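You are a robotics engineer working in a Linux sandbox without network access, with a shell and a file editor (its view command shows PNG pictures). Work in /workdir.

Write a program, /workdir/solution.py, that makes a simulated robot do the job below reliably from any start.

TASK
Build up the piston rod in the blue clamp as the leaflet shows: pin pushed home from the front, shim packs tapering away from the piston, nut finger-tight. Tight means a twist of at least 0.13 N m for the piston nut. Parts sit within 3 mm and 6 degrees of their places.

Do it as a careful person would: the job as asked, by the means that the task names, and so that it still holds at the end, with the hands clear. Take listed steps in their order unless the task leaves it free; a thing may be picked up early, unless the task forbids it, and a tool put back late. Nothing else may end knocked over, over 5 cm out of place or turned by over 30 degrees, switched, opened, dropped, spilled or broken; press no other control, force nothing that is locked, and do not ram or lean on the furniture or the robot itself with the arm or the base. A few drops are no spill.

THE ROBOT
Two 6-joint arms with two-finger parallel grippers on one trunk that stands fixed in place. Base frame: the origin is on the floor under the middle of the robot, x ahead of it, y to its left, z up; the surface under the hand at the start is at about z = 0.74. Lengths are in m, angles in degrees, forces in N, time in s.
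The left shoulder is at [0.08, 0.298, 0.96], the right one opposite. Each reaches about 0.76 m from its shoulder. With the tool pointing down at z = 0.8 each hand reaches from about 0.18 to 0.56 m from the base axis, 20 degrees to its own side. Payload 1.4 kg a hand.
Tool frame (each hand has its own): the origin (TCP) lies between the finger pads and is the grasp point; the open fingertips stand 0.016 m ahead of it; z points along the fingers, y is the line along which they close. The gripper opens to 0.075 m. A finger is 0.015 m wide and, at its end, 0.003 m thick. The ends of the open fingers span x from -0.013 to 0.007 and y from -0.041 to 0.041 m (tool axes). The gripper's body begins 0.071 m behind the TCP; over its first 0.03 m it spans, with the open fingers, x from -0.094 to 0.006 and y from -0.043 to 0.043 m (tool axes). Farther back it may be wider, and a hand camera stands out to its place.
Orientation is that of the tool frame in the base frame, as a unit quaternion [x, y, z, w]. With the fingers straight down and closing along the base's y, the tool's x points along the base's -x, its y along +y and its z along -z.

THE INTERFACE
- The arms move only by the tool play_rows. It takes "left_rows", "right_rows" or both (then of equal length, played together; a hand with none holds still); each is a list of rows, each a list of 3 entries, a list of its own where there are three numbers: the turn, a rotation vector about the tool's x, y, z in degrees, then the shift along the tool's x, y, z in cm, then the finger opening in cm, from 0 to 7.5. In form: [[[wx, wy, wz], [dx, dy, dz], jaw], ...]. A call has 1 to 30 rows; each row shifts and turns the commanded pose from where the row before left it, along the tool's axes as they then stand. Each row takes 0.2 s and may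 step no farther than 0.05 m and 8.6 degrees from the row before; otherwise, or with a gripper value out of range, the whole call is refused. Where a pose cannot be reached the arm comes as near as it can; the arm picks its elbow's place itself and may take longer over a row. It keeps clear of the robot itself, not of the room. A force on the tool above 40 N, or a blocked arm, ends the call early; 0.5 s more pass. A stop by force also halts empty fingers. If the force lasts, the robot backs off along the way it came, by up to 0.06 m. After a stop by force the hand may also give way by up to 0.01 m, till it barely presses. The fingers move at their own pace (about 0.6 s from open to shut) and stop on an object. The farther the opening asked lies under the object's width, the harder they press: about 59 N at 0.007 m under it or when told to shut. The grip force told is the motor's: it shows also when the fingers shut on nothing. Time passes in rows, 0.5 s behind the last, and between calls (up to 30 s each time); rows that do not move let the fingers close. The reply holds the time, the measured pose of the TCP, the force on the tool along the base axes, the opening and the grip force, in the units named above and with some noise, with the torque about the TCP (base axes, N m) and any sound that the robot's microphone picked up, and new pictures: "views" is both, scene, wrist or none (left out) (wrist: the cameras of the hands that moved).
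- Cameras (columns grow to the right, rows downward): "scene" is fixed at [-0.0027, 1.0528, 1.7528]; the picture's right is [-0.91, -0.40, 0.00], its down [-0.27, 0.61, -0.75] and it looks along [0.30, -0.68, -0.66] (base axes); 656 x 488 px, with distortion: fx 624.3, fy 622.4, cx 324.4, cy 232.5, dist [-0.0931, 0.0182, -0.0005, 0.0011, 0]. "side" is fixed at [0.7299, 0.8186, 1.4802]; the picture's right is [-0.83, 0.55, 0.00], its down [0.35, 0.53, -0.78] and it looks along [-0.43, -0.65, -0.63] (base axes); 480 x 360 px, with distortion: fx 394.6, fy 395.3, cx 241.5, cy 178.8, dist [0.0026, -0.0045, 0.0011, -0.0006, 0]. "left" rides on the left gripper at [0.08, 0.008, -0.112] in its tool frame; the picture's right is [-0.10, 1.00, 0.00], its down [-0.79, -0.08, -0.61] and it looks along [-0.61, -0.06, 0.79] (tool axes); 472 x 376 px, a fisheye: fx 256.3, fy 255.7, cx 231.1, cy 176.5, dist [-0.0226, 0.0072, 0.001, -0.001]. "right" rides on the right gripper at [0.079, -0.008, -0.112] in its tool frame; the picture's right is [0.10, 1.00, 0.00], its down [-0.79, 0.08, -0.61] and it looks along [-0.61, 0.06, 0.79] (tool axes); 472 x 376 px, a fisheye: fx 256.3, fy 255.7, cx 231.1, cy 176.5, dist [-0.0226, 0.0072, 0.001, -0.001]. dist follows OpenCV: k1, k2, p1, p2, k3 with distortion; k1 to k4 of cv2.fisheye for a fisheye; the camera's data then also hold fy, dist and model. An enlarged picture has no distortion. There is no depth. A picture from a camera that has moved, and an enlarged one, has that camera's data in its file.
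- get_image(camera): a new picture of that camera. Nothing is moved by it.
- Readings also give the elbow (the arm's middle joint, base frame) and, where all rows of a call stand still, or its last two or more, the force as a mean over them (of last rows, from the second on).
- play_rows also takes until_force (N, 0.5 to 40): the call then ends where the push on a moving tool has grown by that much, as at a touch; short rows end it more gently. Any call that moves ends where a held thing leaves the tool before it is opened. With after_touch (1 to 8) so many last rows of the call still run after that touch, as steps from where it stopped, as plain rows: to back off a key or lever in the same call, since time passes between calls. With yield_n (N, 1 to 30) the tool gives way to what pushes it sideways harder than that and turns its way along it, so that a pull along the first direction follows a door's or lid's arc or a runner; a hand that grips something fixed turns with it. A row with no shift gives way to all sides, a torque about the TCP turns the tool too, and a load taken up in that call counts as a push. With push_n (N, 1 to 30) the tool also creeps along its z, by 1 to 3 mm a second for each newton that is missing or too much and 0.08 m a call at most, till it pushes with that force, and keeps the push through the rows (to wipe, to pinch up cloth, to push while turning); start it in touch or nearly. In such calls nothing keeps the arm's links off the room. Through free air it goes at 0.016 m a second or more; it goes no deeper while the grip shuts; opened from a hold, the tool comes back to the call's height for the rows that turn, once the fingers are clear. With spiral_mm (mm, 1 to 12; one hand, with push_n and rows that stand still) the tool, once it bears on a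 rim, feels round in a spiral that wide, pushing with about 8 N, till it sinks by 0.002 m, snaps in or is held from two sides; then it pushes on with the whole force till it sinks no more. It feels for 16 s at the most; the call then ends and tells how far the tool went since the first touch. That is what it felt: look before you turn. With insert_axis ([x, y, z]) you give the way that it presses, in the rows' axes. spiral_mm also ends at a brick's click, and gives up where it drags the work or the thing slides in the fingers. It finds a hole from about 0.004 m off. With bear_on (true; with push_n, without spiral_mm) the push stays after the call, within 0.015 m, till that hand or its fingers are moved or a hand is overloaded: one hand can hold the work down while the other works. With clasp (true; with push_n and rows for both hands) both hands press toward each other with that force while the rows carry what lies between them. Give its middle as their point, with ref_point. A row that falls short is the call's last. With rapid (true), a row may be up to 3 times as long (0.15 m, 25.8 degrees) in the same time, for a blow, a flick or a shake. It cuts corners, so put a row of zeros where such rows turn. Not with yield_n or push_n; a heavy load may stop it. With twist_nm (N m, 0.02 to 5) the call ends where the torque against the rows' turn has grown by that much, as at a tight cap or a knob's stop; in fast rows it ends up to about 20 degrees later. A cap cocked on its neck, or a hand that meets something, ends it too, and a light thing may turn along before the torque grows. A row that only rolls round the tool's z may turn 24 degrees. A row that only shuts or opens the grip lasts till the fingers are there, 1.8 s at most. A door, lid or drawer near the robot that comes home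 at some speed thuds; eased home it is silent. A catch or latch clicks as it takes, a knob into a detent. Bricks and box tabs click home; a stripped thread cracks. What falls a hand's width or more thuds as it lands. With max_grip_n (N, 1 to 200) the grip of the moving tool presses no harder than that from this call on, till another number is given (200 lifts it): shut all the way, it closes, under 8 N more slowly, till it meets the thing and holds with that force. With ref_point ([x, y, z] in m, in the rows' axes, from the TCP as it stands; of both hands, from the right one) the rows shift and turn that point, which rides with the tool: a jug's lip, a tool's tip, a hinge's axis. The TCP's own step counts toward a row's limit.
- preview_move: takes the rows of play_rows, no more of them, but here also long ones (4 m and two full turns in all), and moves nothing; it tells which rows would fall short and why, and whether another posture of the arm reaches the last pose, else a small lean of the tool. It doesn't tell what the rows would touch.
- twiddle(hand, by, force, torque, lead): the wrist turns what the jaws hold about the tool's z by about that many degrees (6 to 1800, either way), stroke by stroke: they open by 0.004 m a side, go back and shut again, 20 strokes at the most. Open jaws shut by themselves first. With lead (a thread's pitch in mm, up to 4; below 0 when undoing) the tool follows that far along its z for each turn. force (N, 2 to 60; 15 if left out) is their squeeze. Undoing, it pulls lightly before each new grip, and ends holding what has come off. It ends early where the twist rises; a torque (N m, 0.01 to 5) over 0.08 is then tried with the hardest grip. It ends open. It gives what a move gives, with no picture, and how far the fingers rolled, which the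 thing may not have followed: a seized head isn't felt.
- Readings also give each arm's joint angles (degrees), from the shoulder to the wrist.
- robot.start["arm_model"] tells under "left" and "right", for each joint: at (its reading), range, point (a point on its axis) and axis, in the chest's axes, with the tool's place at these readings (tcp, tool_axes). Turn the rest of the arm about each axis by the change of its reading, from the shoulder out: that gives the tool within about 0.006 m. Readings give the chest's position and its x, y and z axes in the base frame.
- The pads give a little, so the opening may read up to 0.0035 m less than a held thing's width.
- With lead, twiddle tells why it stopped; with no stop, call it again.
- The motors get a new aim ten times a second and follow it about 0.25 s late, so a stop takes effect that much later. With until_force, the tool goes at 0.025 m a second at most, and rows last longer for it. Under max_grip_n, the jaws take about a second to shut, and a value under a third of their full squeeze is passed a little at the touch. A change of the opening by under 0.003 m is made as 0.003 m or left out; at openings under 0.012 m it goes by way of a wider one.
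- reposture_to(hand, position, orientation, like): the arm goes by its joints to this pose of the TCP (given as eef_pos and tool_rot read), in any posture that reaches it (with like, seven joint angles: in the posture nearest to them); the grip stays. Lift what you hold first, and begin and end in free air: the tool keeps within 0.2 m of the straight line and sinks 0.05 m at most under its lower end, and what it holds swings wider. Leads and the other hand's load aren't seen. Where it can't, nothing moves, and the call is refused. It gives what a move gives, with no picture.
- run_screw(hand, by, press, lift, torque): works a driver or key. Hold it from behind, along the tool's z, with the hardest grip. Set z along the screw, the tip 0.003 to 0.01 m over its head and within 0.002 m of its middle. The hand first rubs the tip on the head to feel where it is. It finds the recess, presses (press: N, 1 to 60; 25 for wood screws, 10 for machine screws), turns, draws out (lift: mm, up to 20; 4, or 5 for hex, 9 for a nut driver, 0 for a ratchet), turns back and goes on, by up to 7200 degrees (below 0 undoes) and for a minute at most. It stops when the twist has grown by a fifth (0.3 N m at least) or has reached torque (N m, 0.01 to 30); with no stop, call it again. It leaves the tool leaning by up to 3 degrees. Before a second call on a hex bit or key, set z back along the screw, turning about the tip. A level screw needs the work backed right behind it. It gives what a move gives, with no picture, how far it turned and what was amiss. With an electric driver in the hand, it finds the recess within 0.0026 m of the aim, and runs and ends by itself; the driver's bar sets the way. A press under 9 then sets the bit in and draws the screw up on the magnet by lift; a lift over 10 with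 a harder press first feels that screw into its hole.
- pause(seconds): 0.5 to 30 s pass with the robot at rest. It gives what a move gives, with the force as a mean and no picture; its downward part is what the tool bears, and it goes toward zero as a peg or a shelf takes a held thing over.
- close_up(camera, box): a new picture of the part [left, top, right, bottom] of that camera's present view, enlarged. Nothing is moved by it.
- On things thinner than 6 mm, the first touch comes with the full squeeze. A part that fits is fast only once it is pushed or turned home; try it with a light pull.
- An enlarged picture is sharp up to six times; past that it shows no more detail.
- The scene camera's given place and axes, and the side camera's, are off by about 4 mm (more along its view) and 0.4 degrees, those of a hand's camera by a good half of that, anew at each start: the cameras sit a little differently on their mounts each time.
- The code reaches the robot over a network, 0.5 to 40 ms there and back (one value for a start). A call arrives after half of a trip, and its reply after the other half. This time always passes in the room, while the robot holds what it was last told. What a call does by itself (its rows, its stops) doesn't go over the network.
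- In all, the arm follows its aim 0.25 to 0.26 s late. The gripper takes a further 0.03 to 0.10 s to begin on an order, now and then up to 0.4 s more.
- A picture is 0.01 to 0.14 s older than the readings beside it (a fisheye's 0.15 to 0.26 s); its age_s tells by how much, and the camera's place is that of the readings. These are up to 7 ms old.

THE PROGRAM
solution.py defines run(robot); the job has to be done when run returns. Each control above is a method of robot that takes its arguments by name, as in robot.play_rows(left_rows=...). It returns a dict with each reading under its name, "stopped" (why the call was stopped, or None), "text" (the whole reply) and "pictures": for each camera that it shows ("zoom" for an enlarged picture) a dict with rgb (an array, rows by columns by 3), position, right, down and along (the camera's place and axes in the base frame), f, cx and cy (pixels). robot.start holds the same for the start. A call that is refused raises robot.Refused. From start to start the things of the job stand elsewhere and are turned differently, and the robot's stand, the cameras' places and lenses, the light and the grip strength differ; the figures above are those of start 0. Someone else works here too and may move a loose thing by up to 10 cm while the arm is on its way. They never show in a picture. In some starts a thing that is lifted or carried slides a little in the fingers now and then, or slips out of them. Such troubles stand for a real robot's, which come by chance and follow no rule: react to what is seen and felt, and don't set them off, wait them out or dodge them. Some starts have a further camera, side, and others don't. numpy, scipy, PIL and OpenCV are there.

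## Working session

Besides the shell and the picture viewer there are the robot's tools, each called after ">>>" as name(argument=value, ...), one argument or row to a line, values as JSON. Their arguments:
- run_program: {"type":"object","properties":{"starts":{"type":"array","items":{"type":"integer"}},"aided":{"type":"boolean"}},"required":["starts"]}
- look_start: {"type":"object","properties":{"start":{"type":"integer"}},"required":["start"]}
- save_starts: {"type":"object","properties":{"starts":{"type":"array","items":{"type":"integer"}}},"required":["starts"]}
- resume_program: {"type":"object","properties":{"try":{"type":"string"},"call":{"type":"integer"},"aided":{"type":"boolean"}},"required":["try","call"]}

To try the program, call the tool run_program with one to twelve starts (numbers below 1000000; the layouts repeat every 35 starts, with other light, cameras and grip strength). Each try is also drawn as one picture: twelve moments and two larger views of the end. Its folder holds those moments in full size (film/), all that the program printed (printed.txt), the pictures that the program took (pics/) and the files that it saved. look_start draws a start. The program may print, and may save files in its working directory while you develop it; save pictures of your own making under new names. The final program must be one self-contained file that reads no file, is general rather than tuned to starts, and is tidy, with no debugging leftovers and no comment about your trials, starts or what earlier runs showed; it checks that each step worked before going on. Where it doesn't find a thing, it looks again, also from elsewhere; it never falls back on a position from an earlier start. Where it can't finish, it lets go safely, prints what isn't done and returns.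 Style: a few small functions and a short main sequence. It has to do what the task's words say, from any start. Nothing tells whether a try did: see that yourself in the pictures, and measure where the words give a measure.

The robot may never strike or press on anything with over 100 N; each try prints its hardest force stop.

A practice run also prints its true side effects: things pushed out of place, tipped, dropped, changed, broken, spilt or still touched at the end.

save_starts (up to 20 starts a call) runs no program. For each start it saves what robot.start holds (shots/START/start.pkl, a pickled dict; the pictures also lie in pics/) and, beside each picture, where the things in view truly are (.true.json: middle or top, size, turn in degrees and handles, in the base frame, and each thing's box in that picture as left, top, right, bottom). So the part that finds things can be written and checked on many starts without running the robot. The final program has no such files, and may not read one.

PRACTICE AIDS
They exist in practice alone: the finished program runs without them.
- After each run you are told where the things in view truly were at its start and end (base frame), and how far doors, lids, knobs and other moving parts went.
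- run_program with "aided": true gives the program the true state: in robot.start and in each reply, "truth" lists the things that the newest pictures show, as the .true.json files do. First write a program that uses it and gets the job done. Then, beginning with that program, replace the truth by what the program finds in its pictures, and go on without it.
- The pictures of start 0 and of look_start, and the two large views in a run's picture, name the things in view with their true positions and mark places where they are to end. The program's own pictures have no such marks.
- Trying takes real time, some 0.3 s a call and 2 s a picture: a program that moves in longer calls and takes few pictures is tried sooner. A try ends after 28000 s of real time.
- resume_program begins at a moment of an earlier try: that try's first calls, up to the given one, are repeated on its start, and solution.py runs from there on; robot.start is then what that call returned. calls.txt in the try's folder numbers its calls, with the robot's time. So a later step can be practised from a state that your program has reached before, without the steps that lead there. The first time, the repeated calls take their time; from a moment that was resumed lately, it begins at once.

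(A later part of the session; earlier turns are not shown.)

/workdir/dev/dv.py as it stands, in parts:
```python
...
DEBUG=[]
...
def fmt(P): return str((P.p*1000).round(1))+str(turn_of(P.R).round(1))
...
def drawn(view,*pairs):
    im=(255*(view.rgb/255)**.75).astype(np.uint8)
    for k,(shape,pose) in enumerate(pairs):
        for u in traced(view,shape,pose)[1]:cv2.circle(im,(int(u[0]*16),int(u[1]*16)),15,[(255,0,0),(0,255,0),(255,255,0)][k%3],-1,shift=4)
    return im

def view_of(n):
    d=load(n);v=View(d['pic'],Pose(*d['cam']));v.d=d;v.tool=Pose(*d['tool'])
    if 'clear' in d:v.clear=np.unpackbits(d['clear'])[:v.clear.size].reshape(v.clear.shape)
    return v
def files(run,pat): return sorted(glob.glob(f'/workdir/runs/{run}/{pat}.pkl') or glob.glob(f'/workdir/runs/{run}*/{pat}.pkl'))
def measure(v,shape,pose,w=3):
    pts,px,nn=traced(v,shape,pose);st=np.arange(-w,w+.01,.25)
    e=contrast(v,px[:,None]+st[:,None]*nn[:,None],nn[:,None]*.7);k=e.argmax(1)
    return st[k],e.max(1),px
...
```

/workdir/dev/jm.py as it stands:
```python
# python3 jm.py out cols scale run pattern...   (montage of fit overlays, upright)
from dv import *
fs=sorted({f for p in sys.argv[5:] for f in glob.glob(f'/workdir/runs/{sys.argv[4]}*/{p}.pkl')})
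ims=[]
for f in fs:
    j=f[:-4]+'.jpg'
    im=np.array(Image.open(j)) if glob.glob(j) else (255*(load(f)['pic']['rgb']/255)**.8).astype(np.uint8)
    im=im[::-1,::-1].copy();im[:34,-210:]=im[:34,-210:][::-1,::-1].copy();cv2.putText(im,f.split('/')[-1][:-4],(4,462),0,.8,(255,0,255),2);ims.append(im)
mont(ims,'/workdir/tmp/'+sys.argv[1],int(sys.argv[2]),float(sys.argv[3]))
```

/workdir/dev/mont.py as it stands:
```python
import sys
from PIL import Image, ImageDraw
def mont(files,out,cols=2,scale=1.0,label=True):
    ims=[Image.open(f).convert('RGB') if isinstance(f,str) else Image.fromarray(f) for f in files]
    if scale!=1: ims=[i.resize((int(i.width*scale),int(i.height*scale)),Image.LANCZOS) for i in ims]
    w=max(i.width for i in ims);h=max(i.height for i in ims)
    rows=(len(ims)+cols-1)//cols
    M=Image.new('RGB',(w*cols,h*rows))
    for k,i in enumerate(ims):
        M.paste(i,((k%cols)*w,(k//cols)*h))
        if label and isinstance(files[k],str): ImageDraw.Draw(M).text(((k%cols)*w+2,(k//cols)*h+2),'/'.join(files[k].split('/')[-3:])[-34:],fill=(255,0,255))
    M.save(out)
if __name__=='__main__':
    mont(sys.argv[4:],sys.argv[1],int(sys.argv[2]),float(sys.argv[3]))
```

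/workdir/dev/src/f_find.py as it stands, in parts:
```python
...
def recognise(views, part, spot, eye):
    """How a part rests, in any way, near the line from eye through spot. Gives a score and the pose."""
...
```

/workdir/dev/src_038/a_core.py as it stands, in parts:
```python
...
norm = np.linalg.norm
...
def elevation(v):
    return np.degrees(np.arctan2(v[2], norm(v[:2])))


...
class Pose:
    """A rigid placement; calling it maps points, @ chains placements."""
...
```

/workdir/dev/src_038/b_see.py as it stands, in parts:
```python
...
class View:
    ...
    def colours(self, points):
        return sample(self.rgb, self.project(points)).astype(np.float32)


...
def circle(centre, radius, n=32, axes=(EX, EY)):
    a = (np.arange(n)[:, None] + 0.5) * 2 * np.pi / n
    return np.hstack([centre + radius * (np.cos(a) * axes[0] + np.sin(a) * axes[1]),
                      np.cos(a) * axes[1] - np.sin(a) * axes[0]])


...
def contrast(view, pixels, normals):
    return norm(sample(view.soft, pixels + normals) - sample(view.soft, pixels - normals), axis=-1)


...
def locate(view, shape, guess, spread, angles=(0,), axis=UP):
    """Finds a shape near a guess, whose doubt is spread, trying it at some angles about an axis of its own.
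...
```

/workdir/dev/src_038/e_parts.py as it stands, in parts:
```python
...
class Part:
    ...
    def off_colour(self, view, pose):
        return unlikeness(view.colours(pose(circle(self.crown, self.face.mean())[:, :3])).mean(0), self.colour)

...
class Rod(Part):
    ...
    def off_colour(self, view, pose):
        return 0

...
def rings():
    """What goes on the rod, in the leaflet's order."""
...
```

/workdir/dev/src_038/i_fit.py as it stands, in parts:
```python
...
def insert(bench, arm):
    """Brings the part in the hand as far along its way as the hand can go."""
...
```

```bash
cd /workdir/runs; for s in 33 34 35 36 37 38 39 40 41 42 43 44; do echo "--- $s"; grep -h 'TROUBLE\|FAILED\|CRASH\|STOP\|END\|^== .* [1-9] #' 039_start$s/log.txt | grep -v 'twist' | cut -c1-200; done
```

```text
--- 33
END #1171 t=1244 real=2860 cpu=103
--- 34
TROUBLE it is no longer where it was #391 t=404 real=673 cpu=68
== seal head 1 #391 t=404 real=673 cpu=68
END #1147 t=1196 real=2453 cpu=116
--- 35
  !#465 play_rows {} STOP stopped in row 3 (left hand): the held thing left the tool; the commanded pose is now the measured one []
TROUBLE it slipped out of the fingers #465 t=497 real=791 cpu=67
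== seal head 1 #465 t=497 real=791 cpu=67
TROUBLE it was not found #648 t=927 real=1327 cpu=300
== seal head 2 #648 t=927 real=1327 cpu=300
  !#846 play_rows {} STOP stopped in row 1 (left hand): the held thing left the tool; the commanded pose is now the measured one []
TROUBLE it slipped out of the fingers #846 t=1369 real=1855 cpu=534
== seal head 3 #846 t=1369 real=1855 cpu=534
TROUBLE it is no longer where it was #1054 t=1615 real=2208 cpu=583
== spring 1 #1054 t=1615 real=2208 cpu=583
END #1629 t=2259 real=4019 cpu=619
--- 36
TROUBLE it is no longer where it was #277 t=320 real=576 cpu=66
== bump rubber 1 #277 t=320 real=576 cpu=66
END #1070 t=1173 real=2328 cpu=126
--- 37
  !#337 play_rows {} STOP stopped in row 2 (left hand): the force on the tool passed its limit at 40 N (the readings are from after the stop); the commanded pose is now the measured one ['left hand ou
  !#341 play_rows {} STOP stopped in row 3 (left hand): the force on the tool passed its limit at 40 N (the readings are from after the stop); the commanded pose is now the measured one ['left hand ou
  !#346 play_rows {} STOP stopped in row 1 (left hand): the force on the tool passed its limit at 40 N (the readings are from after the stop); the commanded pose is now the measured one []
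  !#351 play_rows {} STOP stopped in row 2 (left hand): the force on the tool passed its limit at 40 N (the readings are from after the stop); the commanded pose is now the measured one []
  !#356 play_rows {} STOP stopped in row 1 (left hand): the force on the tool passed its limit at 40 N (the readings are from after the stop); the commanded pose is now the measured one []
TROUBLE the grip missed it #359 t=385 real=656 cpu=69
== end cover 1 #359 t=385 real=656 cpu=69
END #1272 t=1367 real=2843 cpu=157
--- 38
END #1072 t=1120 real=2490 cpu=97
--- 39
  !#410 play_rows {} STOP stopped in row 6 (right hand): the held thing left the tool; the commanded pose is now the measured one ['heard: thud']
TROUBLE it slipped out of the fingers #410 t=452 real=715 cpu=70
== seal head 1 #410 t=452 real=715 cpu=70
  !#524 play_rows {} STOP stopped in row 4 (right hand): the held thing left the tool; the commanded pose is now the measured one []
TROUBLE it slipped out of the fingers #524 t=707 real=1042 cpu=189
== seal head 2 #524 t=707 real=1042 cpu=189
  !#771 play_rows {} STOP stopped in row 5 (right hand): the held thing left the tool; the commanded pose is now the measured one []
TROUBLE it slipped out of the fingers #771 t=1013 real=1430 cpu=265
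== spring 1 #771 t=1013 real=1430 cpu=265
TROUBLE it lies out of reach #826 t=1107 real=1541 cpu=309
== spring 2 #826 t=1107 real=1541 cpu=309
TROUBLE it lies out of reach #880 t=1199 real=1652 cpu=352
== spring 3 #880 t=1199 real=1652 cpu=352
TROUBLE it lies out of reach #934 t=1293 real=1758 cpu=397
== spring 4 #934 t=1293 real=1758 cpu=397
TROUBLE it lies out of reach #988 t=1389 real=1863 cpu=444
== spring 5 #988 t=1389 real=1863 cpu=444
  !#1062 play_rows {} STOP stopped in row 9 (left hand): the held thing left the tool; the commanded pose is now the measured one []
TROUBLE it slipped out of the fingers #1062 t=1511 real=2005 cpu=498
FAILED spring: it slipped out of the fingers #1062 t=1511 real=2005 cpu=498
END #1457 t=1908 real=2652 cpu=519
--- 40
END #1082 t=1202 real=2559 cpu=162
--- 41
TROUBLE it sits askew in the fingers #173 t=243 real=536 cpu=106
== rod 1 #173 t=243 real=536 cpu=106
TROUBLE it is no longer where it was #237 t=346 real=672 cpu=150
== rod 2 #237 t=346 real=672 cpu=150
TROUBLE it is no longer where it was #288 t=426 real=796 cpu=190
== rod 3 #288 t=426 real=796 cpu=190
TROUBLE it is no longer where it was #339 t=506 real=911 cpu=232
== rod 4 #339 t=506 real=911 cpu=232
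TROUBLE it is no longer where it was #390 t=588 real=1016 cpu=272
== rod 5 #390 t=588 real=1016 cpu=272
TROUBLE it is no longer where it was #488 t=749 real=1228 cpu=362
FAILED rod: it is no longer where it was #488 t=749 real=1228 cpu=362
END #489 t=752 real=1230 cpu=362
--- 42
TROUBLE it is no longer where it was #400 t=432 real=691 cpu=70
== seal head 1 #400 t=432 real=691 cpu=70
END #1119 t=1189 real=2346 cpu=118
--- 43
TROUBLE it is no longer where it was #295 t=336 real=597 cpu=64
== bump rubber 1 #295 t=336 real=597 cpu=64
END #1106 t=1208 real=2486 cpu=118
--- 44
END #1046 t=1093 real=2431 cpu=100
```

```bash
cd /workdir/runs; sed -n 1,75p 039_start41/log.txt | cut -c1-210
```

```text
tips [-2.5  0.1  1.3][-0.  0.  0.] 0.83
cal left True 8 [0.3746 0.0252 0.74  ] [-0.   0.5  0.1  0.4 -2.   4.4]
tips [-0.9  1.2 -0.8][ 0.  0. -0.] 0.87
cal right True 8 [0.3815 0.0296 0.74  ] [-1.2  0.6  0.1  1.3  0.  -2.1]
cal worst [1.6 1.  1.2 0.5 0.4 0.7]
survey #102 t=111 real=365 cpu=54 missing ['spring collar'] {}
survey #149 t=189 real=493 cpu=105 missing [] {}
== rod 0 #149 t=189 real=493 cpu=105
 plan left lean 57 58 [ 15.  22. 136. -28. -33.  25.] [-56.  19. 120.   9.  51. -51.] [0.475  0.3275 0.8233] [0.3738 0.0281 0.8733]
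 sight [ 1.6  1.7 -2.3][ 0.5 -0.1  0.8] 0.68 col 0.0
 sight [ 2.2  0.6 -0.4][-0.1 -0.2 -1.1] 0.63 col 0.0
 grip #161 err [ 0.1  0.5 -1. ] rot [0.2 0.5 0.1] F [ 0.4 -0.2  0.9] w 0.0135 57.2
 narrow [-0.8  3.6  1. ][-0.8 -0.3  2.9] 0.34 wide [1.9 9.2 3. ][-0.4  9.2 -0.1] 0.42
 in hand [-0.8  3.6  1. ][-0.8 -0.3  2.9] 0.34
TROUBLE it sits askew in the fingers #173 t=243 real=536 cpu=106
== rod 1 #173 t=243 real=536 cpu=106
 down #184 err [ 2.1  0.4 25.9] rot [-0.1 -1.7 -0.2] F [-0.6  0.1  0.3] w 0.0135 56.9
survey #234 t=312 real=652 cpu=149 missing [] {'end cover': [0.496, -0.014, 0.74], 'stop plate': [0.387, -0.32, 0.762]}
 plan left lean 57 57 [ 19.  28. 122.  -2. -50.  50.] [-51.  12. 134. -15.  34. -26.] [0.4786 0.3328 0.8233] [0.3738 0.0308 0.8734]
 sight [ 7.5 -4.  -6.1][-0.1  1.2 -1.5] 0.45 col 0.0
TROUBLE it is no longer where it was #237 t=346 real=672 cpu=150
== rod 2 #237 t=346 real=672 cpu=150
survey #285 t=392 real=777 cpu=189 missing [] {}
 plan left lean 57 57 [ 19.  28. 122.  -2. -50.  50.] [-51.  12. 134. -15.  34. -26.] [0.479  0.3335 0.8233] [0.3738 0.0308 0.8734]
 sight [12.7 -4.5 -7.6][ 0.3  0.8 -0.9] 0.43 col 0.0
TROUBLE it is no longer where it was #288 t=426 real=796 cpu=190
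== rod 3 #288 t=426 real=796 cpu=190
survey #336 t=472 real=891 cpu=232 missing [] {}
 plan left lean 57 57 [ 15.  22. 136. -28. -33.  25.] [-55.  19. 121.   7.  50. -50.] [0.474  0.3284 0.8233] [0.3738 0.0282 0.8733]
 sight [ 1.7  9.9 -2.7][-0.1  0.1  2.2] 0.31 col 0.0
TROUBLE it is no longer where it was #339 t=506 real=911 cpu=232
== rod 4 #339 t=506 real=911 cpu=232
survey #387 t=553 real=998 cpu=272 missing [] {}
 plan left lean 57 57 [ 15.  23. 136. -28. -33.  25.] [-55.  19. 120.   8.  50. -50.] [0.4771 0.3302 0.8233] [0.3739 0.0282 0.8733]
 sight [-0.8  2.4 -2.6][ 0.6 -0.1  1.2] 0.35 col 0.0
TROUBLE it is no longer where it was #390 t=588 real=1016 cpu=272
== rod 5 #390 t=588 real=1016 cpu=272
survey #438 t=633 real=1095 cpu=310 missing ['spring collar'] {'end cover': [0.496, -0.013, 0.74]}
survey #485 t=715 real=1210 cpu=361 missing [] {}
 plan left lean 57 57 [ 15.  22. 136. -28. -33.  25.] [-55.  19. 120.   8.  50. -50.] [0.4743 0.3315 0.8233] [0.3738 0.0282 0.8733]
 sight [ 0.1  2.6 -1.7][-0.1 -0.2  2.1] 0.36 col 0.0
TROUBLE it is no longer where it was #488 t=749 real=1228 cpu=362
FAILED rod: it is no longer where it was #488 t=749 real=1228 cpu=362
STASH failrod #488 t=749 real=1228 cpu=362
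END #489 t=752 real=1230 cpu=362
```

```bash
cd /workdir/runs; sed -n '/== end cover 0/,/STASH endcover/p' 039_start37/log.txt | cut -c1-330; grep -n '#33[0-9] \|#34[0-6] ' 039_start37/verbose.txt | cut -c1-200
```

```text
== end cover 0 #318 t=335 real=617 cpu=65
 plan left lean 53 53 [-30.  81.  38.   9.  10.  -7.] [-19.  10. 105.  12.   0.  -0.] [ 0.6735 -0.0227  0.757 ] [0.5177 0.1429 0.9928]
 sight [ 4.6  7.5 -1.3][ 0.6 -1.4  3.5] 0.94 col 2.1
 sight [ 4.7 -0.4 -0.7][ 0.1 -0.1 -1.9] 0.97 col 2.3
  !#337 play_rows {} STOP stopped in row 2 (left hand): the force on the tool passed its limit at 40 N (the readings are from after the stop); the commanded pose is now the measured one ['left hand out of reach, approached as far as the arm can: row 2 (row 2: the arm is stretched; short by 0.006 m and 0.0 degrees)']
 grip #338 err [-1.4 -2.2  4.7] rot [-0.8 -1.1 -0.2] F [ 1.1 -0.9 -0.6] w 0.0 24.2
  !#341 play_rows {} STOP stopped in row 3 (left hand): the force on the tool passed its limit at 40 N (the readings are from after the stop); the commanded pose is now the measured one ['left hand out of reach, approached as far as the arm can: row 2 (row 2: the arm is stretched; short by 0.009 m and 0.0 degrees)']
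 sight [1.4 0.2 2.5][ 0.1  0.3 -5.7] 0.52 col 2.1
  !#346 play_rows {} STOP stopped in row 1 (left hand): the force on the tool passed its limit at 40 N (the readings are from after the stop); the commanded pose is now the measured one []
 grip #347 err [ 1.5 -1.2 13.2] rot [-0.7 -1.2 -0.2] F [-0.6  0.4 -0.1] w 0.0 44.8
  !#351 play_rows {} STOP stopped in row 2 (left hand): the force on the tool passed its limit at 40 N (the readings are from after the stop); the commanded pose is now the measured one []
 sight [-0.4 -0.  -3.7][-0.   1.7  1. ] 0.21 col 4.5
  !#356 play_rows {} STOP stopped in row 1 (left hand): the force on the tool passed its limit at 40 N (the readings are from after the stop); the commanded pose is now the measured one []
 grip #357 err [ 0.2 -1.   8.6] rot [-0.5 -1.1  0.1] F [ 2.1 -0.2 -0.3] w 0.0 0.1
TROUBLE the grip missed it #359 t=385 real=656 cpu=69
== end cover 1 #359 t=385 real=656 cpu=69
survey #407 t=430 real=719 cpu=91 missing [] {}
 seek w 0.38 [0.5066 0.1333 0.75  ] 2 score 0.47 (array([0.4973, 0.1405, 0.7641]), 'tilt 69') #413 t=458 real=752 cpu=107
 seek w 0.00 [ 0.6914 -0.0208  0.7439] 2 score 0.85 (array([ 0.6895, -0.0198,  0.7457]), 'tilt 0') #421 t=486 real=808 cpu=120
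 move right lean 55 45 [24. 77. 47.  1. -0.  0.] [ 47.  27. 143. -35.   9.  -9.] [ 0.6827 -0.0228  0.7568] [ 0.2973 -0.0089  0.7618]
 sight [-3.7 -3.9 -2.9][-0.4 -0.4 -3.1] 0.96 col 2.5
 sight [-1.3  1.3 -3.1][-0.   0.  -6.8] 0.93 col 2.8
 grip #444 err [2.2 1.1 7.4] rot [-0.  0. -0.] F [-5.5 -3.1 18.3] w 0.0446 21.6
 down #460 err [ 1.3  1.6 -3.6] rot [-0.3  0.1  0. ] F [-0.8  0.   0.3] w 0.0446 21.8
 plan left lean 45 45 [-53.  28. 144. -37.  -0.   0.] [-19.  15.  93.  27.  -0.   0.] [ 0.2945 -0.0026  0.7583] [0.5188 0.1425 0.9941]
 sight [ 0.1 -0.2  0. ][-0.2 -0.3 -2.9] 0.95 col 0.9
 sight [-1.3  0.3  0.6][ 0.1 -0.1 -4.1] 0.95 col 2.4
 grip #473 err [ 0.7 -1.  -0.4] rot [-0.1 -0.  -0.1] F [-0.2 -0.3  1.1] w 0.0445 22.3
 in hand [ 0.  -0.1  0.2][-0.1 -0.1  0.6] 0.98
 mark [-0.1 -0.5  0.3][ 0.  -0.1  0. ] 0.97
 in hand [-0.2  0.1  0.1][ 0. -0. -0.] 0.98
 mark [ 0.2  0.6 -0.1][ 0.  -0.3  0. ] 0.91
 hover #490 err [0.3 0.4 1.5] rot [ 0.1  0.3 -0. ] F [-0.3  0.7 -1. ] w 0.0445 22.5
 slid left -2.5 #494 err [ -0.1   1.  -10.5] rot [0.1 0.4 0.1] F [-0.6  0.5 -0.8] w 0.0445 22.9
 hover #497 err [-0.1 -0.3  1.7] rot [ 0.1  0.4 -0. ] F [ 0.1  0.7 -1. ] w 0.0445 21.7
 slid left 0.8 #509 err [ -1.7  -0.9 -64.3] rot [-0.3 -0.  -0.3] F [0.7 0.2 0.8] w 0.0445 22.9
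 seat [-1.6 -1.2 -0. ][ 0.7  0.3 -0.4] 0.9
STASH endcover #513 t=599 real=1076 cpu=126
198:#330 l endcover_sight cmd [ 0.3 -0.3  2. ] went [ 1.2 -0.3  3.3] lead [-1.3 -1.2 -4.9] F [-2.7  1.   0.3] w 0.0641 0.0 T [ 0.   -0.02 -0.01]
199:#331 l endcover_sight cmd [-0.9 -0.  -1.3] went [ 0.  -0.4 -3.4] lead [-2.2 -0.8 -2.9] F [ 0.5 -0.7  1. ] w 0.0641 0.1 T [-0.04  0.1  -0.06]
200:#332 l endcover_sight cmd [-0.9  0.4  2.1] went [-1.   0.4  0.4] lead [-2.  -0.9 -1.2] F [ 1.6 -1.7 -1. ] w 0.0641 0.1 T [-0.01  0.01  0.  ]
201:#335 l endcover_sight cmd [ 4.5 -1.5  1.2] went [10.7 -5.3 19.4] lead [ -8.1   2.9 -19.2] F [-2.8  1.5  1.7] w 0.0641 0.0 T [-0.03 -0.06  0.07]
202:#336 l endcover_sight cmd [ -6.2   3.8 -18.2] went [-2.6  0.9 -2.7] lead [-11.7   5.8 -34.7] F [-20.3  11.2  11. ] w 0.064 0.1 T [-0.03  0.06 -0.05]
203:#337 l endcover_sight cmd [ 9.8 -6.6 33.7] went [-2.8 -0.4 -7. ] lead [0. 0. 0.] F [ 1.2  0.5 -0.5] w 0.0641 0.0 T [-0.04 -0.01  0.  ]
204:#338 l endcover_sight cmd [0. 0. 0.] went [-2.3  1.1 -3.5] lead [ 2.3 -1.1  3.5] F [ 1.1 -0.9 -0.6] w 0.0 24.2 T [ 0.01  0.02 -0.01]
205:#339 l endcover_sight cmd [0. 0. 0.] went [ 0.7 -0.2  3.8] lead [ 1.6 -0.9 -0.3] F [-2.6  0.5  0.4] w 0.0644 0.0 T [-0.02 -0.01  0.03]
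206:#340 l endcover_sight cmd [  0.8   2.4 -10.8] went [11.5 -3.1 15.4] lead [ -9.1   4.6 -26.5] F [-4.1  2.4  2.8] w 0.0644 0.0 T [ 0.04 -0.08 -0.02]
207:#341 l endcover_sight cmd [10.7 -5.5 26.2] went [-0.4 -1.6 -6.4] lead [0. 0. 0.] F [ 0.7 -0.2 -2.1] w 0.0644 0.0 T [-0.01 -0.03  0.  ]
208:#344 l endcover_sight cmd [ -8.8   6.2 -19.2] went [-6.5  4.3 -4.7] lead [ -0.8   1.  -13.9] F [-5.8  3.2  0.6] w 0.0644 0.2 T [-0.01 -0.05  0.01]
209:#345 l endcover_sight cmd [ -2.3   1.9 -14.5] went [ -4.4   2.5 -13.1] lead [  1.4   0.3 -15.3] F [-11.2   5.8   6.2] w 0.0642 0.0 T [-0.14  0.07 -0.08]
210:#346 l endcover_sight cmd [ 2.1 -0.6 -1.4] went [ 2.  -1.2  1.6] lead [0. 0. 0.] F [ 3.8 -2.  -1.8] w 0.0644 0.1 T [-0.01 -0.01  0.02]
```

```bash
cd /workdir/dev; python3 jm.py a.jpg 4 .7 039_start41 '01[5-9]*_rod*' '0237*'; ls ../runs/039_start41/*rod*.jpg | xargs -n1 basename | tr '\n' ' '; sed -n '/^#161 /,/^#186 /p' ../runs/039_start41/verbose.txt | cut -c1-170
```

```text
0152_rod_sight.jpg 0157_rod_sight.jpg 0173_rod_hand.jpg 0237_rod_sight.jpg 0288_rod_sight.jpg 0339_rod_sight.jpg 0390_rod_sight.jpg 0488_rod_sight.jpg #161 l rod_sight cmd [0. 0. 0.] went [0.1 0.7 0. ] lead [ 0.4 -0.6  1.8] F [ 0.4 -0.2  0.9] w 0.0135 57.2 T [ 0.02 -0.02 -0.06]
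#162 l rod_sight cmd [-0. -0.  5.] went [-2.4  0.2  0.6] lead [ 2.7 -0.8  6.2] F [ 2.1  0.4 -1.9] w 0.0135 57.1 T [-0.02 -0.13  0.02]
#163 l rod_sight cmd [ 2.3 -0.2  5. ] went [-1.3  0.3  0.5] lead [ 6.4 -1.3 10.8] F [ 2.1  0.6 -0.7] w 0.0135 56.5 T [ 0.   -0.04 -0.02]
#164 l rod_sight cmd [ 3.6 -0.5  5. ] went [-0.9 -0.5  1. ] lead [10.9 -1.3 14.8] F [ 0.7  0.4 -0.9] w 0.0135 56.9 T [0.03 0.01 0.  ]
#165 l rod_sight cmd [ 4.5 -0.   5.1] went [ 1.7 -0.3  1.9] lead [13.7 -1.  18. ] F [ 1.  -0.1 -3. ] w 0.0135 56.7 T [ 0.   -0.02 -0.01]
#166 l rod_sight cmd [2.8 0.3 5. ] went [1.2 0.3 2.6] lead [15.4 -1.1 20.4] F [-1.3  0.6 -4.2] w 0.0135 57.0 T [ 0.05 -0.01  0.  ]
#167 l rod_sight cmd [ 1.6 -0.   5. ] went [ 0.8 -0.4  3.1] lead [16.2 -0.7 22.3] F [ 0.  0. -3.] w 0.0135 56.7 T [0.03 0.07 0.07]
#168 l rod_sight cmd [0.8 0.4 5. ] went [0.9 0.1 5.5] lead [16.  -0.4 21.9] F [ 0.8 -0.5 -3.3] w 0.0135 56.8 T [0.   0.01 0.04]
#169 l rod_sight cmd [-0.2  0.3  4.8] went [ 7.1 -1.2 16.4] lead [ 8.7  1.  10.3] F [-1.2  1.  -0.5] w 0.0137 56.3 T [0.08 0.07 0.  ]
#170 l rod_sight cmd [ 0.  0. 30.] went [-3.5 -0.4 22.1] lead [12.2  1.4 18.2] F [ 1.2  0.5 -4.2] w 0.0133 56.7 T [-0.01 -0.07  0.01]
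#171 l rod_sight cmd [-125.8 -300.7   24.4] went [-117.  -297.1   37. ] lead [ 3.4 -2.1  5.6] F [ 1.1 -2.   0.9] w 0.0133 57.2 T [ 0.01  0.07 -0.06]
#174 l rod_hand cmd [109.4 300.6 -50.4] went [113.  300.5 -40.2] lead [-0.3 -2.2 -4.4] F [-1.8  0.7  0.9] w 0.0133 57.0 T [0.08 0.07 0.03]
#175 l rod_hand cmd [ -0.1  -2.2 -26.2] went [14.9 -6.8 -4. ] lead [-15.3   2.4 -26.7] F [ 0.  -1.2  5.1] w 0.0133 56.9 T [ 0.04  0.2  -0.01]
#176 l rod_hand cmd [15.  -4.6 22.2] went [ 2.4 -1.6  0.9] lead [-2.7 -0.6 -5.3] F [ 0.2  0.7 -1.5] w 0.0133 57.1 T [ 0.03 -0.1  -0.01]
#177 l rod_hand cmd [-16.5   5.3  -3. ] went [-9.5  4.   1.4] lead [-9.7  0.7 -9.7] F [ 1.6 -0.6 -0.5] w 0.0133 56.4 T [-0.07 -0.11  0.  ]
#178 l rod_hand cmd [-8.4  1.6  0. ] went [-8.4  1.6  0.8] lead [ -9.7   0.7 -10.5] F [1.3 0.1 0.1] w 0.0133 57.4 T [ 0.1   0.01 -0.03]
#179 l rod_hand cmd [0. 0. 0.] went [-19.6   0.5 -21.2] lead [ 9.9  0.2 10.7] F [ 0.5 -0.3 -3.3] w 0.0133 56.8 T [-0.02 -0.07 -0.02]
#180 l rod_hand cmd [ 20.1   0.6 -12. ] went [26.7  0.4 -0.2] lead [ 3.3  0.4 -1.1] F [-3.  -1.   2.1] w 0.0133 56.7 T [0.05 0.18 0.04]
#181 l rod_hand cmd [ -5.4  -0.4 -12. ] went [ 2.3 -1.3 -1.5] lead [ -4.4   1.3 -11.6] F [0.1 0.3 3.8] w 0.0135 56.6 T [0.   0.2  0.07]
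#182 l rod_hand cmd [-10.1   0.5   0. ] went [-3.8  0.2  0.3] lead [-10.8   1.6 -11.9] F [ 1.9 -0.1  0.6] w 0.0135 57.1 T [-0.04 -0.01 -0.01]
#183 l rod_hand cmd [0. 0. 0.] went [-3.3  0.9 -0.9] lead [ -7.5   0.7 -11. ] F [-1.1 -0.5  2.1] w 0.0135 57.0 T [0.09 0.14 0.  ]
#184 l rod_hand cmd [2.4 0.1 4. ] went [0.3 0.3 0.1] lead [-5.4  0.6 -7.1] F [-0.6  0.1  0.3] w 0.0135 56.9 T [-0.01 -0.07  0.01]
#185 l rod_hand cmd [0. 0. 0.] went [-0.5  0.3 -0.7] lead [-4.9  0.3 -6.4] F [0.3 0.3 0.4] w 0.0325 0.1 T [-0.01 -0.03 -0.01]
#186 l rod_hand cmd [-36.   17.4  40. ] went [-39.4  17.8  34.2] lead [-1.5 -0.2 -0.6] F [ 1.1  0.  -2.1] w 0.0325 0.0 T [-0.01 -0.06  0.03]
```

View /workdir/tmp/a.jpg

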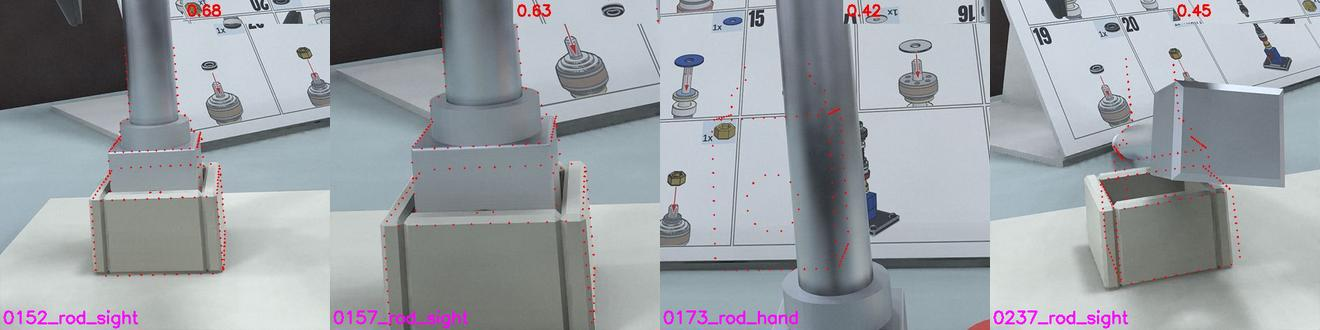

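```bash
cd /workdir/runs; sed -n '/== seal head 0/,/STASH sealhead/p' 039_start35/log.txt | cut -c1-200 | sed 's/ t=[0-9]* real.*//'
```

```text
== seal head 0 #446
 plan left lean 45 45 [ 0. 59. 78. -1.  0. -0.] [-26.  13.  95.  27.  -0.   0.] [0.6609 0.3001 0.7598] [0.4843 0.0912 0.997 ]
 sight [ 9.8 -0.4 -2.3][ 0.7 -0.4  1.8] 0.94 col 1.0
 sight [-0.6 -1.3  0.3][-0.  -0.3  2.2] 0.86 col 1.6
 grip #460 err [-1.1 -0.1  1.1] rot [0.  0.4 0.1] F [-0.3  0.6 -0.3] w 0.0395 23.7
  !#465 play_rows {} STOP stopped in row 3 (left hand): the held thing left the tool; the commanded pose is now the measured one []
TROUBLE it slipped out of the fingers #465
== seal head 1 #465
survey #513
 seek w 0.55 [0.66   0.2599 0.75  ] 2 score 0.47 (array([0.6697, 0.2762, 0.7454]), 'tilt 178') #520
 seek w 0.00 [0.6761 0.2983 0.7489] 2 score 0.44 (array([0.675 , 0.2762, 0.7487]), 'tilt 179') #528
 seek w 0.35 [0.4694 0.36   0.75  ] 2 score 0.29 (array([0.4768, 0.3593, 0.7694]), 'tilt 47') #535
 seek w 0.29 [ 0.4886 -0.097   0.75  ] 2 score 0.28 (array([ 0.4729, -0.1027,  0.7725]), 'tilt 46') #542
 seek w 0.24 [0.52   0.3557 0.75  ] 2 score 0.33 (array([0.4843, 0.3527, 0.8296]), 'tilt 72') #549
 seek w 0.21 [0.5282 0.4727 0.75  ] 2 score 0.29 (array([0.5115, 0.4622, 0.7863]), 'tilt 88') #555
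survey #603
 seek w 0.55 [0.66   0.2599 0.75  ] 2 score 0.43 (array([0.6775, 0.2764, 0.7341]), 'tilt 178') #610
 seek w 0.35 [0.4694 0.36   0.75  ] 2 score 0.29 (array([0.4769, 0.3594, 0.769 ]), 'tilt 48') #617
 seek w 0.29 [ 0.4886 -0.097   0.75  ] 2 score 0.27 (array([ 0.465 , -0.1095,  0.782 ]), 'tilt 41') #624
 seek w 0.24 [0.52   0.3557 0.75  ] 2 score 0.32 (array([0.485 , 0.3506, 0.8285]), 'tilt 109') #631
 seek w 0.21 [0.5282 0.4727 0.75  ] 2 score 0.29 (array([0.5151, 0.4677, 0.744 ]), 'tilt 96') #637
 seek w 0.20 [0.5512 0.4834 0.75  ] 2 score 0.32 (array([0.5398, 0.4959, 0.7377]), 'tilt 178') #644
 seat [-0.4  3.7 -0.9][ 1.4 -0.7 -0.1] 0.22
TROUBLE it was not found #648
== seal head 2 #648
survey #696
 seek w 0.55 [0.66   0.2599 0.75  ] 2 score 0.55 (array([0.6699, 0.2765, 0.7461]), 'tilt 1') #703
 seek w 0.35 [0.4694 0.36   0.75  ] 2 score 0.28 (array([0.4778, 0.3594, 0.7678]), 'tilt 47') #710
 seek w 0.28 [ 0.4886 -0.0982  0.75  ] 2 score 0.29 (array([ 0.4743, -0.1   ,  0.7685]), 'tilt 134') #717
 seek w 0.22 [0.527  0.4703 0.75  ] 2 score 0.27 (array([0.5186, 0.4612, 0.746 ]), 'tilt 112') #724
 seek w 0.21 [0.52   0.3605 0.75  ] 2 score 0.32 (array([0.4843, 0.3565, 0.8294]), 'tilt 70') #730
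 seek w 0.19 [0.5512 0.4834 0.75  ] 2 score 0.32 (array([0.5373, 0.493 , 0.7404]), 'tilt 1') #737
survey #785
 seek w 0.55 [0.66   0.2599 0.75  ] 2 score 0.56 (array([0.6705, 0.2766, 0.7468]), 'tilt 1') #792
 seek w 0.35 [0.4694 0.36   0.75  ] 2 score 0.28 (array([0.4336, 0.3599, 0.8376]), 'tilt 98') #799
 seek w 0.28 [ 0.4886 -0.0982  0.75  ] 2 score 0.29 (array([ 0.4757, -0.0995,  0.7691]), 'tilt 134') #806
 seek w 0.22 [0.527  0.4703 0.75  ] 2 score 0.26 (array([0.5185, 0.4625, 0.744 ]), 'tilt 72') #813
 seek w 0.21 [0.52   0.3605 0.75  ] 2 score 0.31 (array([0.4837, 0.3611, 0.8312]), 'tilt 70') #819
 seek w 0.19 [0.5512 0.4834 0.75  ] 2 score 0.33 (array([0.5411, 0.4962, 0.7389]), 'tilt 179') #826
 plan left lean 45 45 [-4. 60. 75.  0.  8. -8.] [-26.  13.  95.  27.  -0.   0.] [0.6645 0.2758 0.7556] [0.4843 0.0912 0.997 ]
 sight [0.1 0.4 1.9][ 0.4 -0.3 -0.6] 0.95 col 0.8
 sight [-0.  -0.6  0.3][-0.  -0.3 -1.9] 0.91 col 0.8
 grip #841 err [-1.5  0.3 -0.1] rot [0.1 0.3 0.1] F [-0.4  0.5 -0.2] w 0.0395 22.4
  !#846 play_rows {} STOP stopped in row 1 (left hand): the held thing left the tool; the commanded pose is now the measured one []
TROUBLE it slipped out of the fingers #846
== seal head 3 #846
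survey #894
 seek w 0.46 [0.654 0.303 0.75 ] 2 score 0.74 (array([0.6701, 0.2989, 0.7488]), 'tilt 0') #901
 plan left lean 45 45 [-0. 60. 76. -1.  0. -0.] [-26.  13.  95.  27.  -0.   0.] [0.6641 0.2989 0.7576] [0.4843 0.0912 0.997 ]
 sight [-3.5  3.3  0.1][ 0.8 -0.2  0.9] 0.92 col 0.8
 sight [-0.3  0.3 -0.3][-0.  -0.2  2.5] 0.89 col 1.1
 grip #912 err [ 0.7  0.3 -0.6] rot [ 0.  -0.7 -0.1] F [1.2 0.6 0.6] w 0.0395 22.4
 in hand [ 0.3 -0.1  0.3][-0.9 -0.2 -0.7] 0.95
 mark [-0.   0.7  0.7][ 0.1 -0.1 -0. ] 0.93
 in hand [-0.  0.  0.][ 0.  -0.  -1.7] 0.94
 mark [ 0.4  0.3 -0.2][ 0.1 -0.1 -0. ] 0.98
 hover #930 err [ 0.7 -0.   2.4] rot [-0.2 -0.7  0.1] F [ 0.1 -0.1  0.3] w 0.0395 22.9
 slid left -0.9 #934 err [-0.2 -0.2 -8.9] rot [-0.2 -0.7 -0. ] F [ 0.5 -0.7 -0.7] w 0.0395 22.4
 hover #938 err [0.  0.5 0.2] rot [ 0.   0.2 -0. ] F [-1.7  0.7 -0.5] w 0.0395 22.8
 slid left 0.4 #947 err [  1.3  -0.4 -67.6] rot [-0.1 -0.3  0.1] F [-0.7  0.4 -0.2] w 0.0395 22.4
 seat [ 0.4 -0.7 -0.9][ 0.4 -0.1 -2. ] 0.82
STASH sealhead #951
```

```bash
cd /workdir/runs; sed -n '/== seal head 0/,/STASH sealhead/p;/== spring 0/,/FAILED/p' 039_start39/log.txt | cut -c1-200 | sed 's/ t=[0-9]* real.*//' | grep -v '^ mark\|hover\|slid\|in hand'
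```

```text
== seal head 0 #391
 plan right lean 45 45 [ 58.  32. 133. -27.  18. -19.] [ 37.   9. 101.  26.   0.   0.] [0.2494 0.0702 0.7598] [ 0.422  -0.0264  0.9961]
 sight [ 4.7 -0.7  0.3][-0.1 -1.3 -1.3] 0.88 col 0.8
 sight [-0.  1. -0.][ 0.  -0.2 -2. ] 0.83 col 0.9
 grip #405 err [-0.9 -0.3 -0.7] rot [-0.3 -0.1  0.1] F [-0.4 -0.2  0.1] w 0.0394 21.4
  !#410 play_rows {} STOP stopped in row 6 (right hand): the held thing left the tool; the commanded pose is now the measured one ['heard: thud']
TROUBLE it slipped out of the fingers #410
== seal head 1 #410
survey #458
 seek w 0.60 [ 0.47   -0.2643  0.75  ] 2 score 0.24 (array([ 0.4495, -0.2512,  0.7757]), 'tilt 67') #465
 seek w 0.00 [0.2503 0.0807 0.7512] 2 score 0.72 (array([0.2358, 0.0784, 0.7602]), 'tilt 88') #471
 seek w 0.29 [0.4491 0.1741 0.75  ] 2 score 0.27 (array([0.4316, 0.1632, 0.7793]), 'tilt 103') #478
 seek w 0.24 [0.4484 0.2862 0.75  ] 2 score 0.37 (array([0.4366, 0.2864, 0.7502]), 'tilt 136') #486
 seek w 0.24 [0.4658 0.285  0.75  ] 2 score 0.28 (array([0.4478, 0.3024, 0.7429]), 'tilt 102') #494
 seek w 0.24 [0.2243 0.0734 0.75  ] 2 score 0.57 (array([0.2378, 0.0808, 0.7593]), 'tilt 89') #502
 move right lean -15 -15 [54. 56. 76. 56. 13. 59.] [54. 66. 56. 73. -2. -6.] [0.2404 0.078  0.7699] [0.3023 0.0197 0.77  ]
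 sight [-1.4 -1.4  2.5][-0.9  1.1 -4.7] 0.83 col 2.1
 sight [ 0.4 -0.2 -0.4][-0.  -0.2 -0.8] 0.92 col 2.1
 grip #520 err [-0.1 -0.1 -0.8] rot [0.4 0.1 0.1] F [ 0.2 -0.2 -0.6] w 0.0391 21.4
  !#524 play_rows {} STOP stopped in row 4 (right hand): the held thing left the tool; the commanded pose is now the measured one []
TROUBLE it slipped out of the fingers #524
== seal head 2 #524
survey #572
 seek w 0.60 [ 0.47   -0.2655  0.75  ] 2 score 0.25 (array([ 0.4669, -0.2591,  0.7607]), 'tilt 93') #579
 seek w 0.00 [0.3    0.0157 0.7604] 2 score 0.21 (array([0.3049, 0.0211, 0.8416]), 'tilt 58') #585
 seek w 0.52 [0.2878 0.0794 0.75  ] 2 score 0.91 (array([0.2818, 0.0763, 0.748 ]), 'tilt 0') #591
 plan right lean 45 45 [ 57.  34. 131. -29.   9.  -9.] [ 37.   9. 101.  26.   0.   0.] [0.2797 0.0706 0.7569] [ 0.422  -0.0264  0.9961]
 sight [4.2 2.4 3.3][ 0.3 -1.2  2. ] 0.94 col 0.7
 sight [-0.   0.5 -0.3][0.2 0.1 2.2] 0.86 col 0.7
 grip #602 err [0.5 0.6 0.4] rot [ 0.1  0.  -0.1] F [0.4 0.2 0.7] w 0.0394 21.9
 seat [-1.3  1.6  0.2][-0.6 -0.2 -0.1] 0.88
STASH sealhead #638
== spring 0 #752
 plan right lean 45 45 [ 65.  41. 113. -19.   9.  -9.] [ 37.   9. 100.  26.  -0.  -0.] [0.2532 0.1546 0.7613] [ 0.4221 -0.0259  0.998 ]
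 sight [ 7.6  6.4 -1.5][ 0.8 -0.5 87.2] 0.83 col 0.7
 sight [-0.8  0.9  2. ][-0.  -0.1  1.3] 0.83 col 1.5
 grip #767 err [-0.   0.4  0.2] rot [-0.2  0.3  0.1] F [-0.6  0.2  0. ] w 0.022 9.0
  !#771 play_rows {} STOP stopped in row 5 (right hand): the held thing left the tool; the commanded pose is now the measured one []
TROUBLE it slipped out of the fingers #771
== spring 1 #771
survey #819
 seek w 0.71 [0.3885 0.0674 0.75  ] 2 score 0.88 (array([0.3989, 0.0602, 0.7323]), 'tilt 89') #825
TROUBLE it lies out of reach #826
== spring 2 #826
survey #873
 seek w 0.69 [0.3897 0.0674 0.75  ] 2 score 0.88 (array([0.3985, 0.0607, 0.7329]), 'tilt 89') #879
TROUBLE it lies out of reach #880
== spring 3 #880
survey #927
 seek w 0.66 [0.3897 0.0674 0.75  ] 2 score 0.86 (array([0.3994, 0.0604, 0.7314]), 'tilt 89') #933
TROUBLE it lies out of reach #934
== spring 4 #934
survey #981
 seek w 0.63 [0.3897 0.0686 0.75  ] 2 score 0.84 (array([0.3984, 0.0603, 0.7326]), 'tilt 89') #987
TROUBLE it lies out of reach #988
== spring 5 #988
survey #1035
 seek w 0.65 [0.3897 0.0674 0.75  ] 2 score 0.84 (array([0.4014, 0.0667, 0.7379]), 'tilt 90') #1041
 move left lean -15 45 [-21.  54.  85.  46. -14. -71.] [ 24.  22. 149. -37.   4.  -4.] [0.4059 0.0722 0.7475] [0.3759 0.4487 0.7694]
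 sight [-11.5   5.6   8.3][-0.3  0.1  8.6] 0.84 col 1.8
 sight [ 0.8  0.3 -0.1][ 0.4 -0.2 -2.6] 0.9 col 2.1
 grip #1055 err [-1.6  0.7  0.8] rot [-0.5  0.4  0.3] F [-0.3  0.3  3.6] w 0.0223 9.7
  !#1062 play_rows {} STOP stopped in row 9 (left hand): the held thing left the tool; the commanded pose is now the measured one []
TROUBLE it slipped out of the fingers #1062
FAILED spring: it slipped out of the fingers #1062
```

```bash
cd /workdir/dev; ls ../runs/039_start35/*near.pkl | head -4; cat > /tmp/t.py <<'E'
import sys;sys.path.insert(0,'/workdir/dev')
from dv import *
fs=files('039_start35','*_near')[:2];vs=[view_of(f) for f in fs];p=rings()[3];p.on_stand=False
DEBUG.clear();t=time.time();s,P=recognise(vs,p,vs[0].d['point'],vs[0].pose.p);print(s,P(p.middle),elevation(P.R[:,2]),time.time()-t)
for r in sorted(DEBUG,key=lambda r:-r[4][0])[:6]:print('  ',r[:4],round(r[4][0],2),elevation(r[4][1].R[:,2]).round(),r[4][1](p.middle),[round(float(p.off_colour(v,r[4][1])),1) for v in vs])
T=Pose([.6705,.2766,.74]);ims=[]
for v in vs:
    Q,sh=locate(v,p.resting,T,[1,1,5,.004,.004,.003]);print(sh,Q.p,p.off_colour(v,Q),v.colours(Q(circle(p.crown,p.face.mean())[:,:3])).mean(0));ims.append(drawn(v,(p.resting,Q)))
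mont(ims,'/workdir/tmp/a.jpg',2,1)
E
python3 /tmp/t.py
```

```text
../runs/039_start35/0516_near.pkl
../runs/039_start35/0520_near.pkl
../runs/039_start35/0524_near.pkl
../runs/039_start35/0528_near.pkl
0.43771768859899685 [0.6721 0.2761 0.7429] -89.55965798903073 16.159173250198364
   (180, 0, 180, array([0.49, 0.47])) 0.44 -90.0 [0.6721 0.2761 0.7429] [1.2, 1.2]
   (20, 0, 180, array([0.55, 0.4 ])) 0.43 78.0 [0.6804 0.2763 0.7309] [0.6, 1.4]
   (180, 0, 0, array([0.5 , 0.45])) 0.43 -90.0 [0.6722 0.2761 0.7428] [1.2, 1.2]
   (20, 0, 0, array([0.54, 0.39])) 0.42 78.0 [0.6806 0.2763 0.7306] [0.6, 1.3]
   (135, 0, 180, array([0.56, 0.41])) 0.42 -48.0 [0.6747 0.277  0.7364] [1.0, 1.2]
   (45, 0, 180, array([0.54, 0.39])) 0.39 47.0 [0.6779 0.2786 0.7334] [1.0, 1.2]
0.5266035889110288 [0.667  0.2762 0.7376] 0.5596947534980624 [160.8438 161.5    172.4688]
0.5901001468327395 [0.6739 0.2726 0.7403] 0.8087567370641869 [128.9062 134.9375 146.9688]
```

View /workdir/tmp/a.jpg

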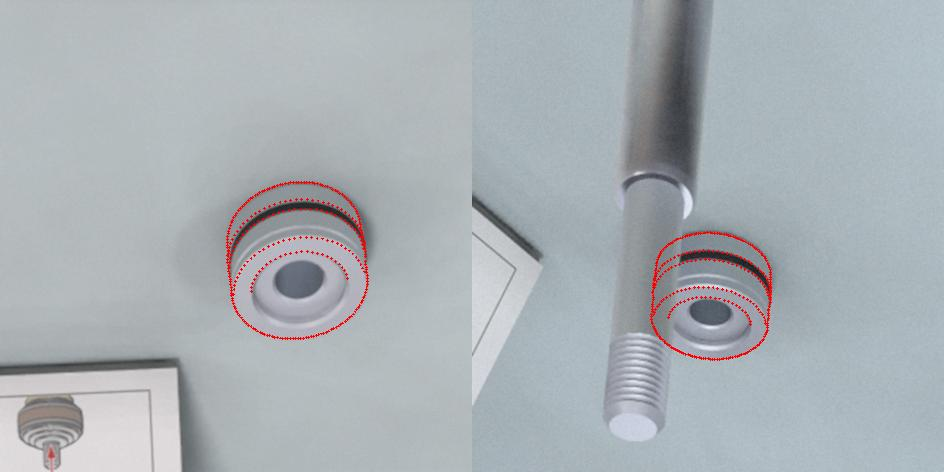

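```bash
cd /workdir/dev; cat > /tmp/t.py <<'E'
import sys;sys.path.insert(0,'/workdir/dev')
from dv import *
fs=files('039_start35','*_near')[:1]+files('039_start35','08[3]*sealhead_sight')[:1]+files('039_start35','089*_near')[:1];vs=[view_of(f) for f in fs];p=rings()[3];p.on_stand=False
ims=[]
for v,T in zip(vs,[Pose([.6705,.2766,.74])]*2+[Pose([.6701,.2989,.74])]):
    Q,sh=locate(v,p.resting,T,[1,1,5,.004,.004,.003]);g,c,px=measure(v,p.resting,Q,1.5);print(sh,Q.p,np.percentile(c,[10,25,50,75]).round(2),'noise',np.median(contrast(v,px+20,np.array([.7,0]))).round(3))
    im=v.rgb.copy()
    for u,cc,gg in zip(px,c,g):cv2.circle(im,(int(u[0]*16),int(u[1]*16)),12,(0,255,0) if cc>.24 else (255,255,0) if cc>.12 else (255,0,0),-1,shift=4)
    m=px.mean(0).astype(int);r=int(np.ptp(px,axis=0).max()*.6);ims.append(cv2.resize(im[max(m[1]-r,0):m[1]+r,max(m[0]-r,0):m[0]+r],(400,400),interpolation=cv2.INTER_CUBIC))
mont(ims,'/workdir/tmp/a.jpg',3,1)
E
python3 /tmp/t.py
```

```text
0.5266035889110288 [0.667  0.2762 0.7376] [0.15 0.36 1.05 2.3 ] noise 0.065
0.9472224439155129 [0.6704 0.277  0.7376] [0.48 1.13 1.37 2.87] noise 0.047
0.5555416930947988 [0.6617 0.3002 0.7392] [0.18 0.4  1.12 2.18] noise 0.07
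```

View /workdir/tmp/a.jpg

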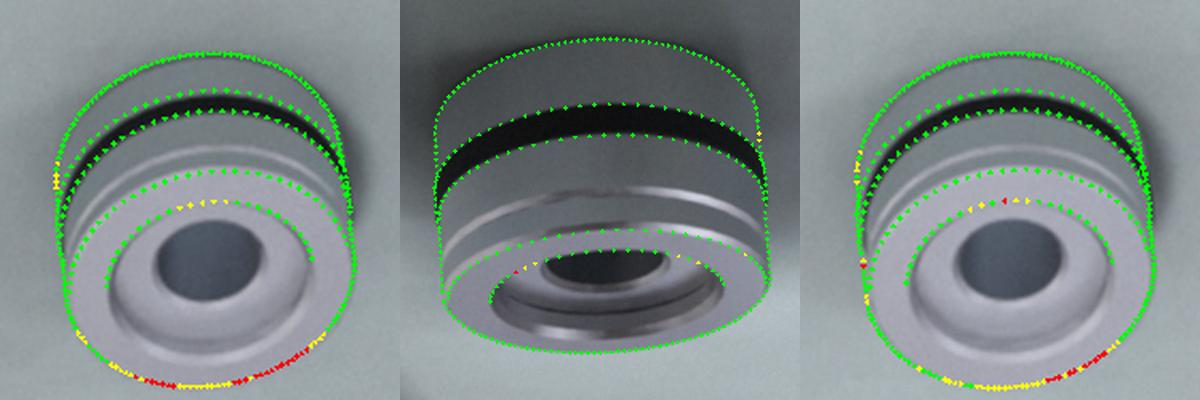

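```bash
cd /workdir/dev; cat > /tmp/t.py <<'E'
import sys;sys.path.insert(0,'/workdir/dev')
from dv import *
fs=files('039_start35','*_near')[:1]+files('039_start35','089*_near')[:1];vs=[view_of(f) for f in fs];p=rings()[3];p.on_stand=False
ims=[]
for v,T in zip(vs,[Pose([.6705,.2766,.74])]+[Pose([.6701,.2989,.74])]):
  for sp in ([1,1,5,.004,.004,.003],[5,5,5,.004,.004,.01]):
    Q,sh=locate(v,p.resting,T,sp);g,c,px=measure(v,p.resting,Q,2.5);print(sh,fmt(Q),np.percentile(abs(g),[10,25,50,75]).round(2),v.lens['f']/norm(Q.p-v.pose.p)/1000)
    m=px.mean(0).astype(int);r=int(np.ptp(px,axis=0).max()*.6);o=m-r;k=560/(2*r);im=cv2.resize(v.rgb[o[1]:m[1]+r,o[0]:m[0]+r],(560,560),interpolation=cv2.INTER_CUBIC)
    for u,cc,gg in zip((px-o+.5)*k-.5,c,g):cv2.circle(im,(int(u[0]*16),int(u[1]*16)),20,(0,255,0) if abs(gg)<1.3 else (255,0,0),-1,shift=4)
    ims.append(im)
mont(ims[:2],'/workdir/tmp/a.jpg',2,1)
E
python3 /tmp/t.py
```

```text
0.5266035889110288 [667.  276.2 737.6][-0.1  1.6 -1.1] [0.   0.25 1.25 2.5 ] 3.083234651082559
0.6452643822285246 [675.2 276.3 730.2][-0.1 -2.2  1.1] [0.25 0.25 1.   1.75] 3.0195526412484357
0.5555416930947988 [661.7 300.2 739.2][-0.9  0.8 -0.4] [0.   0.25 1.   2.  ] 3.057392413715134
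0.6536256200934684 [669.3 300.4 732.5][-1.  -2.6  0. ] [0.25 0.25 0.75 1.75] 2.9997021143538016
```

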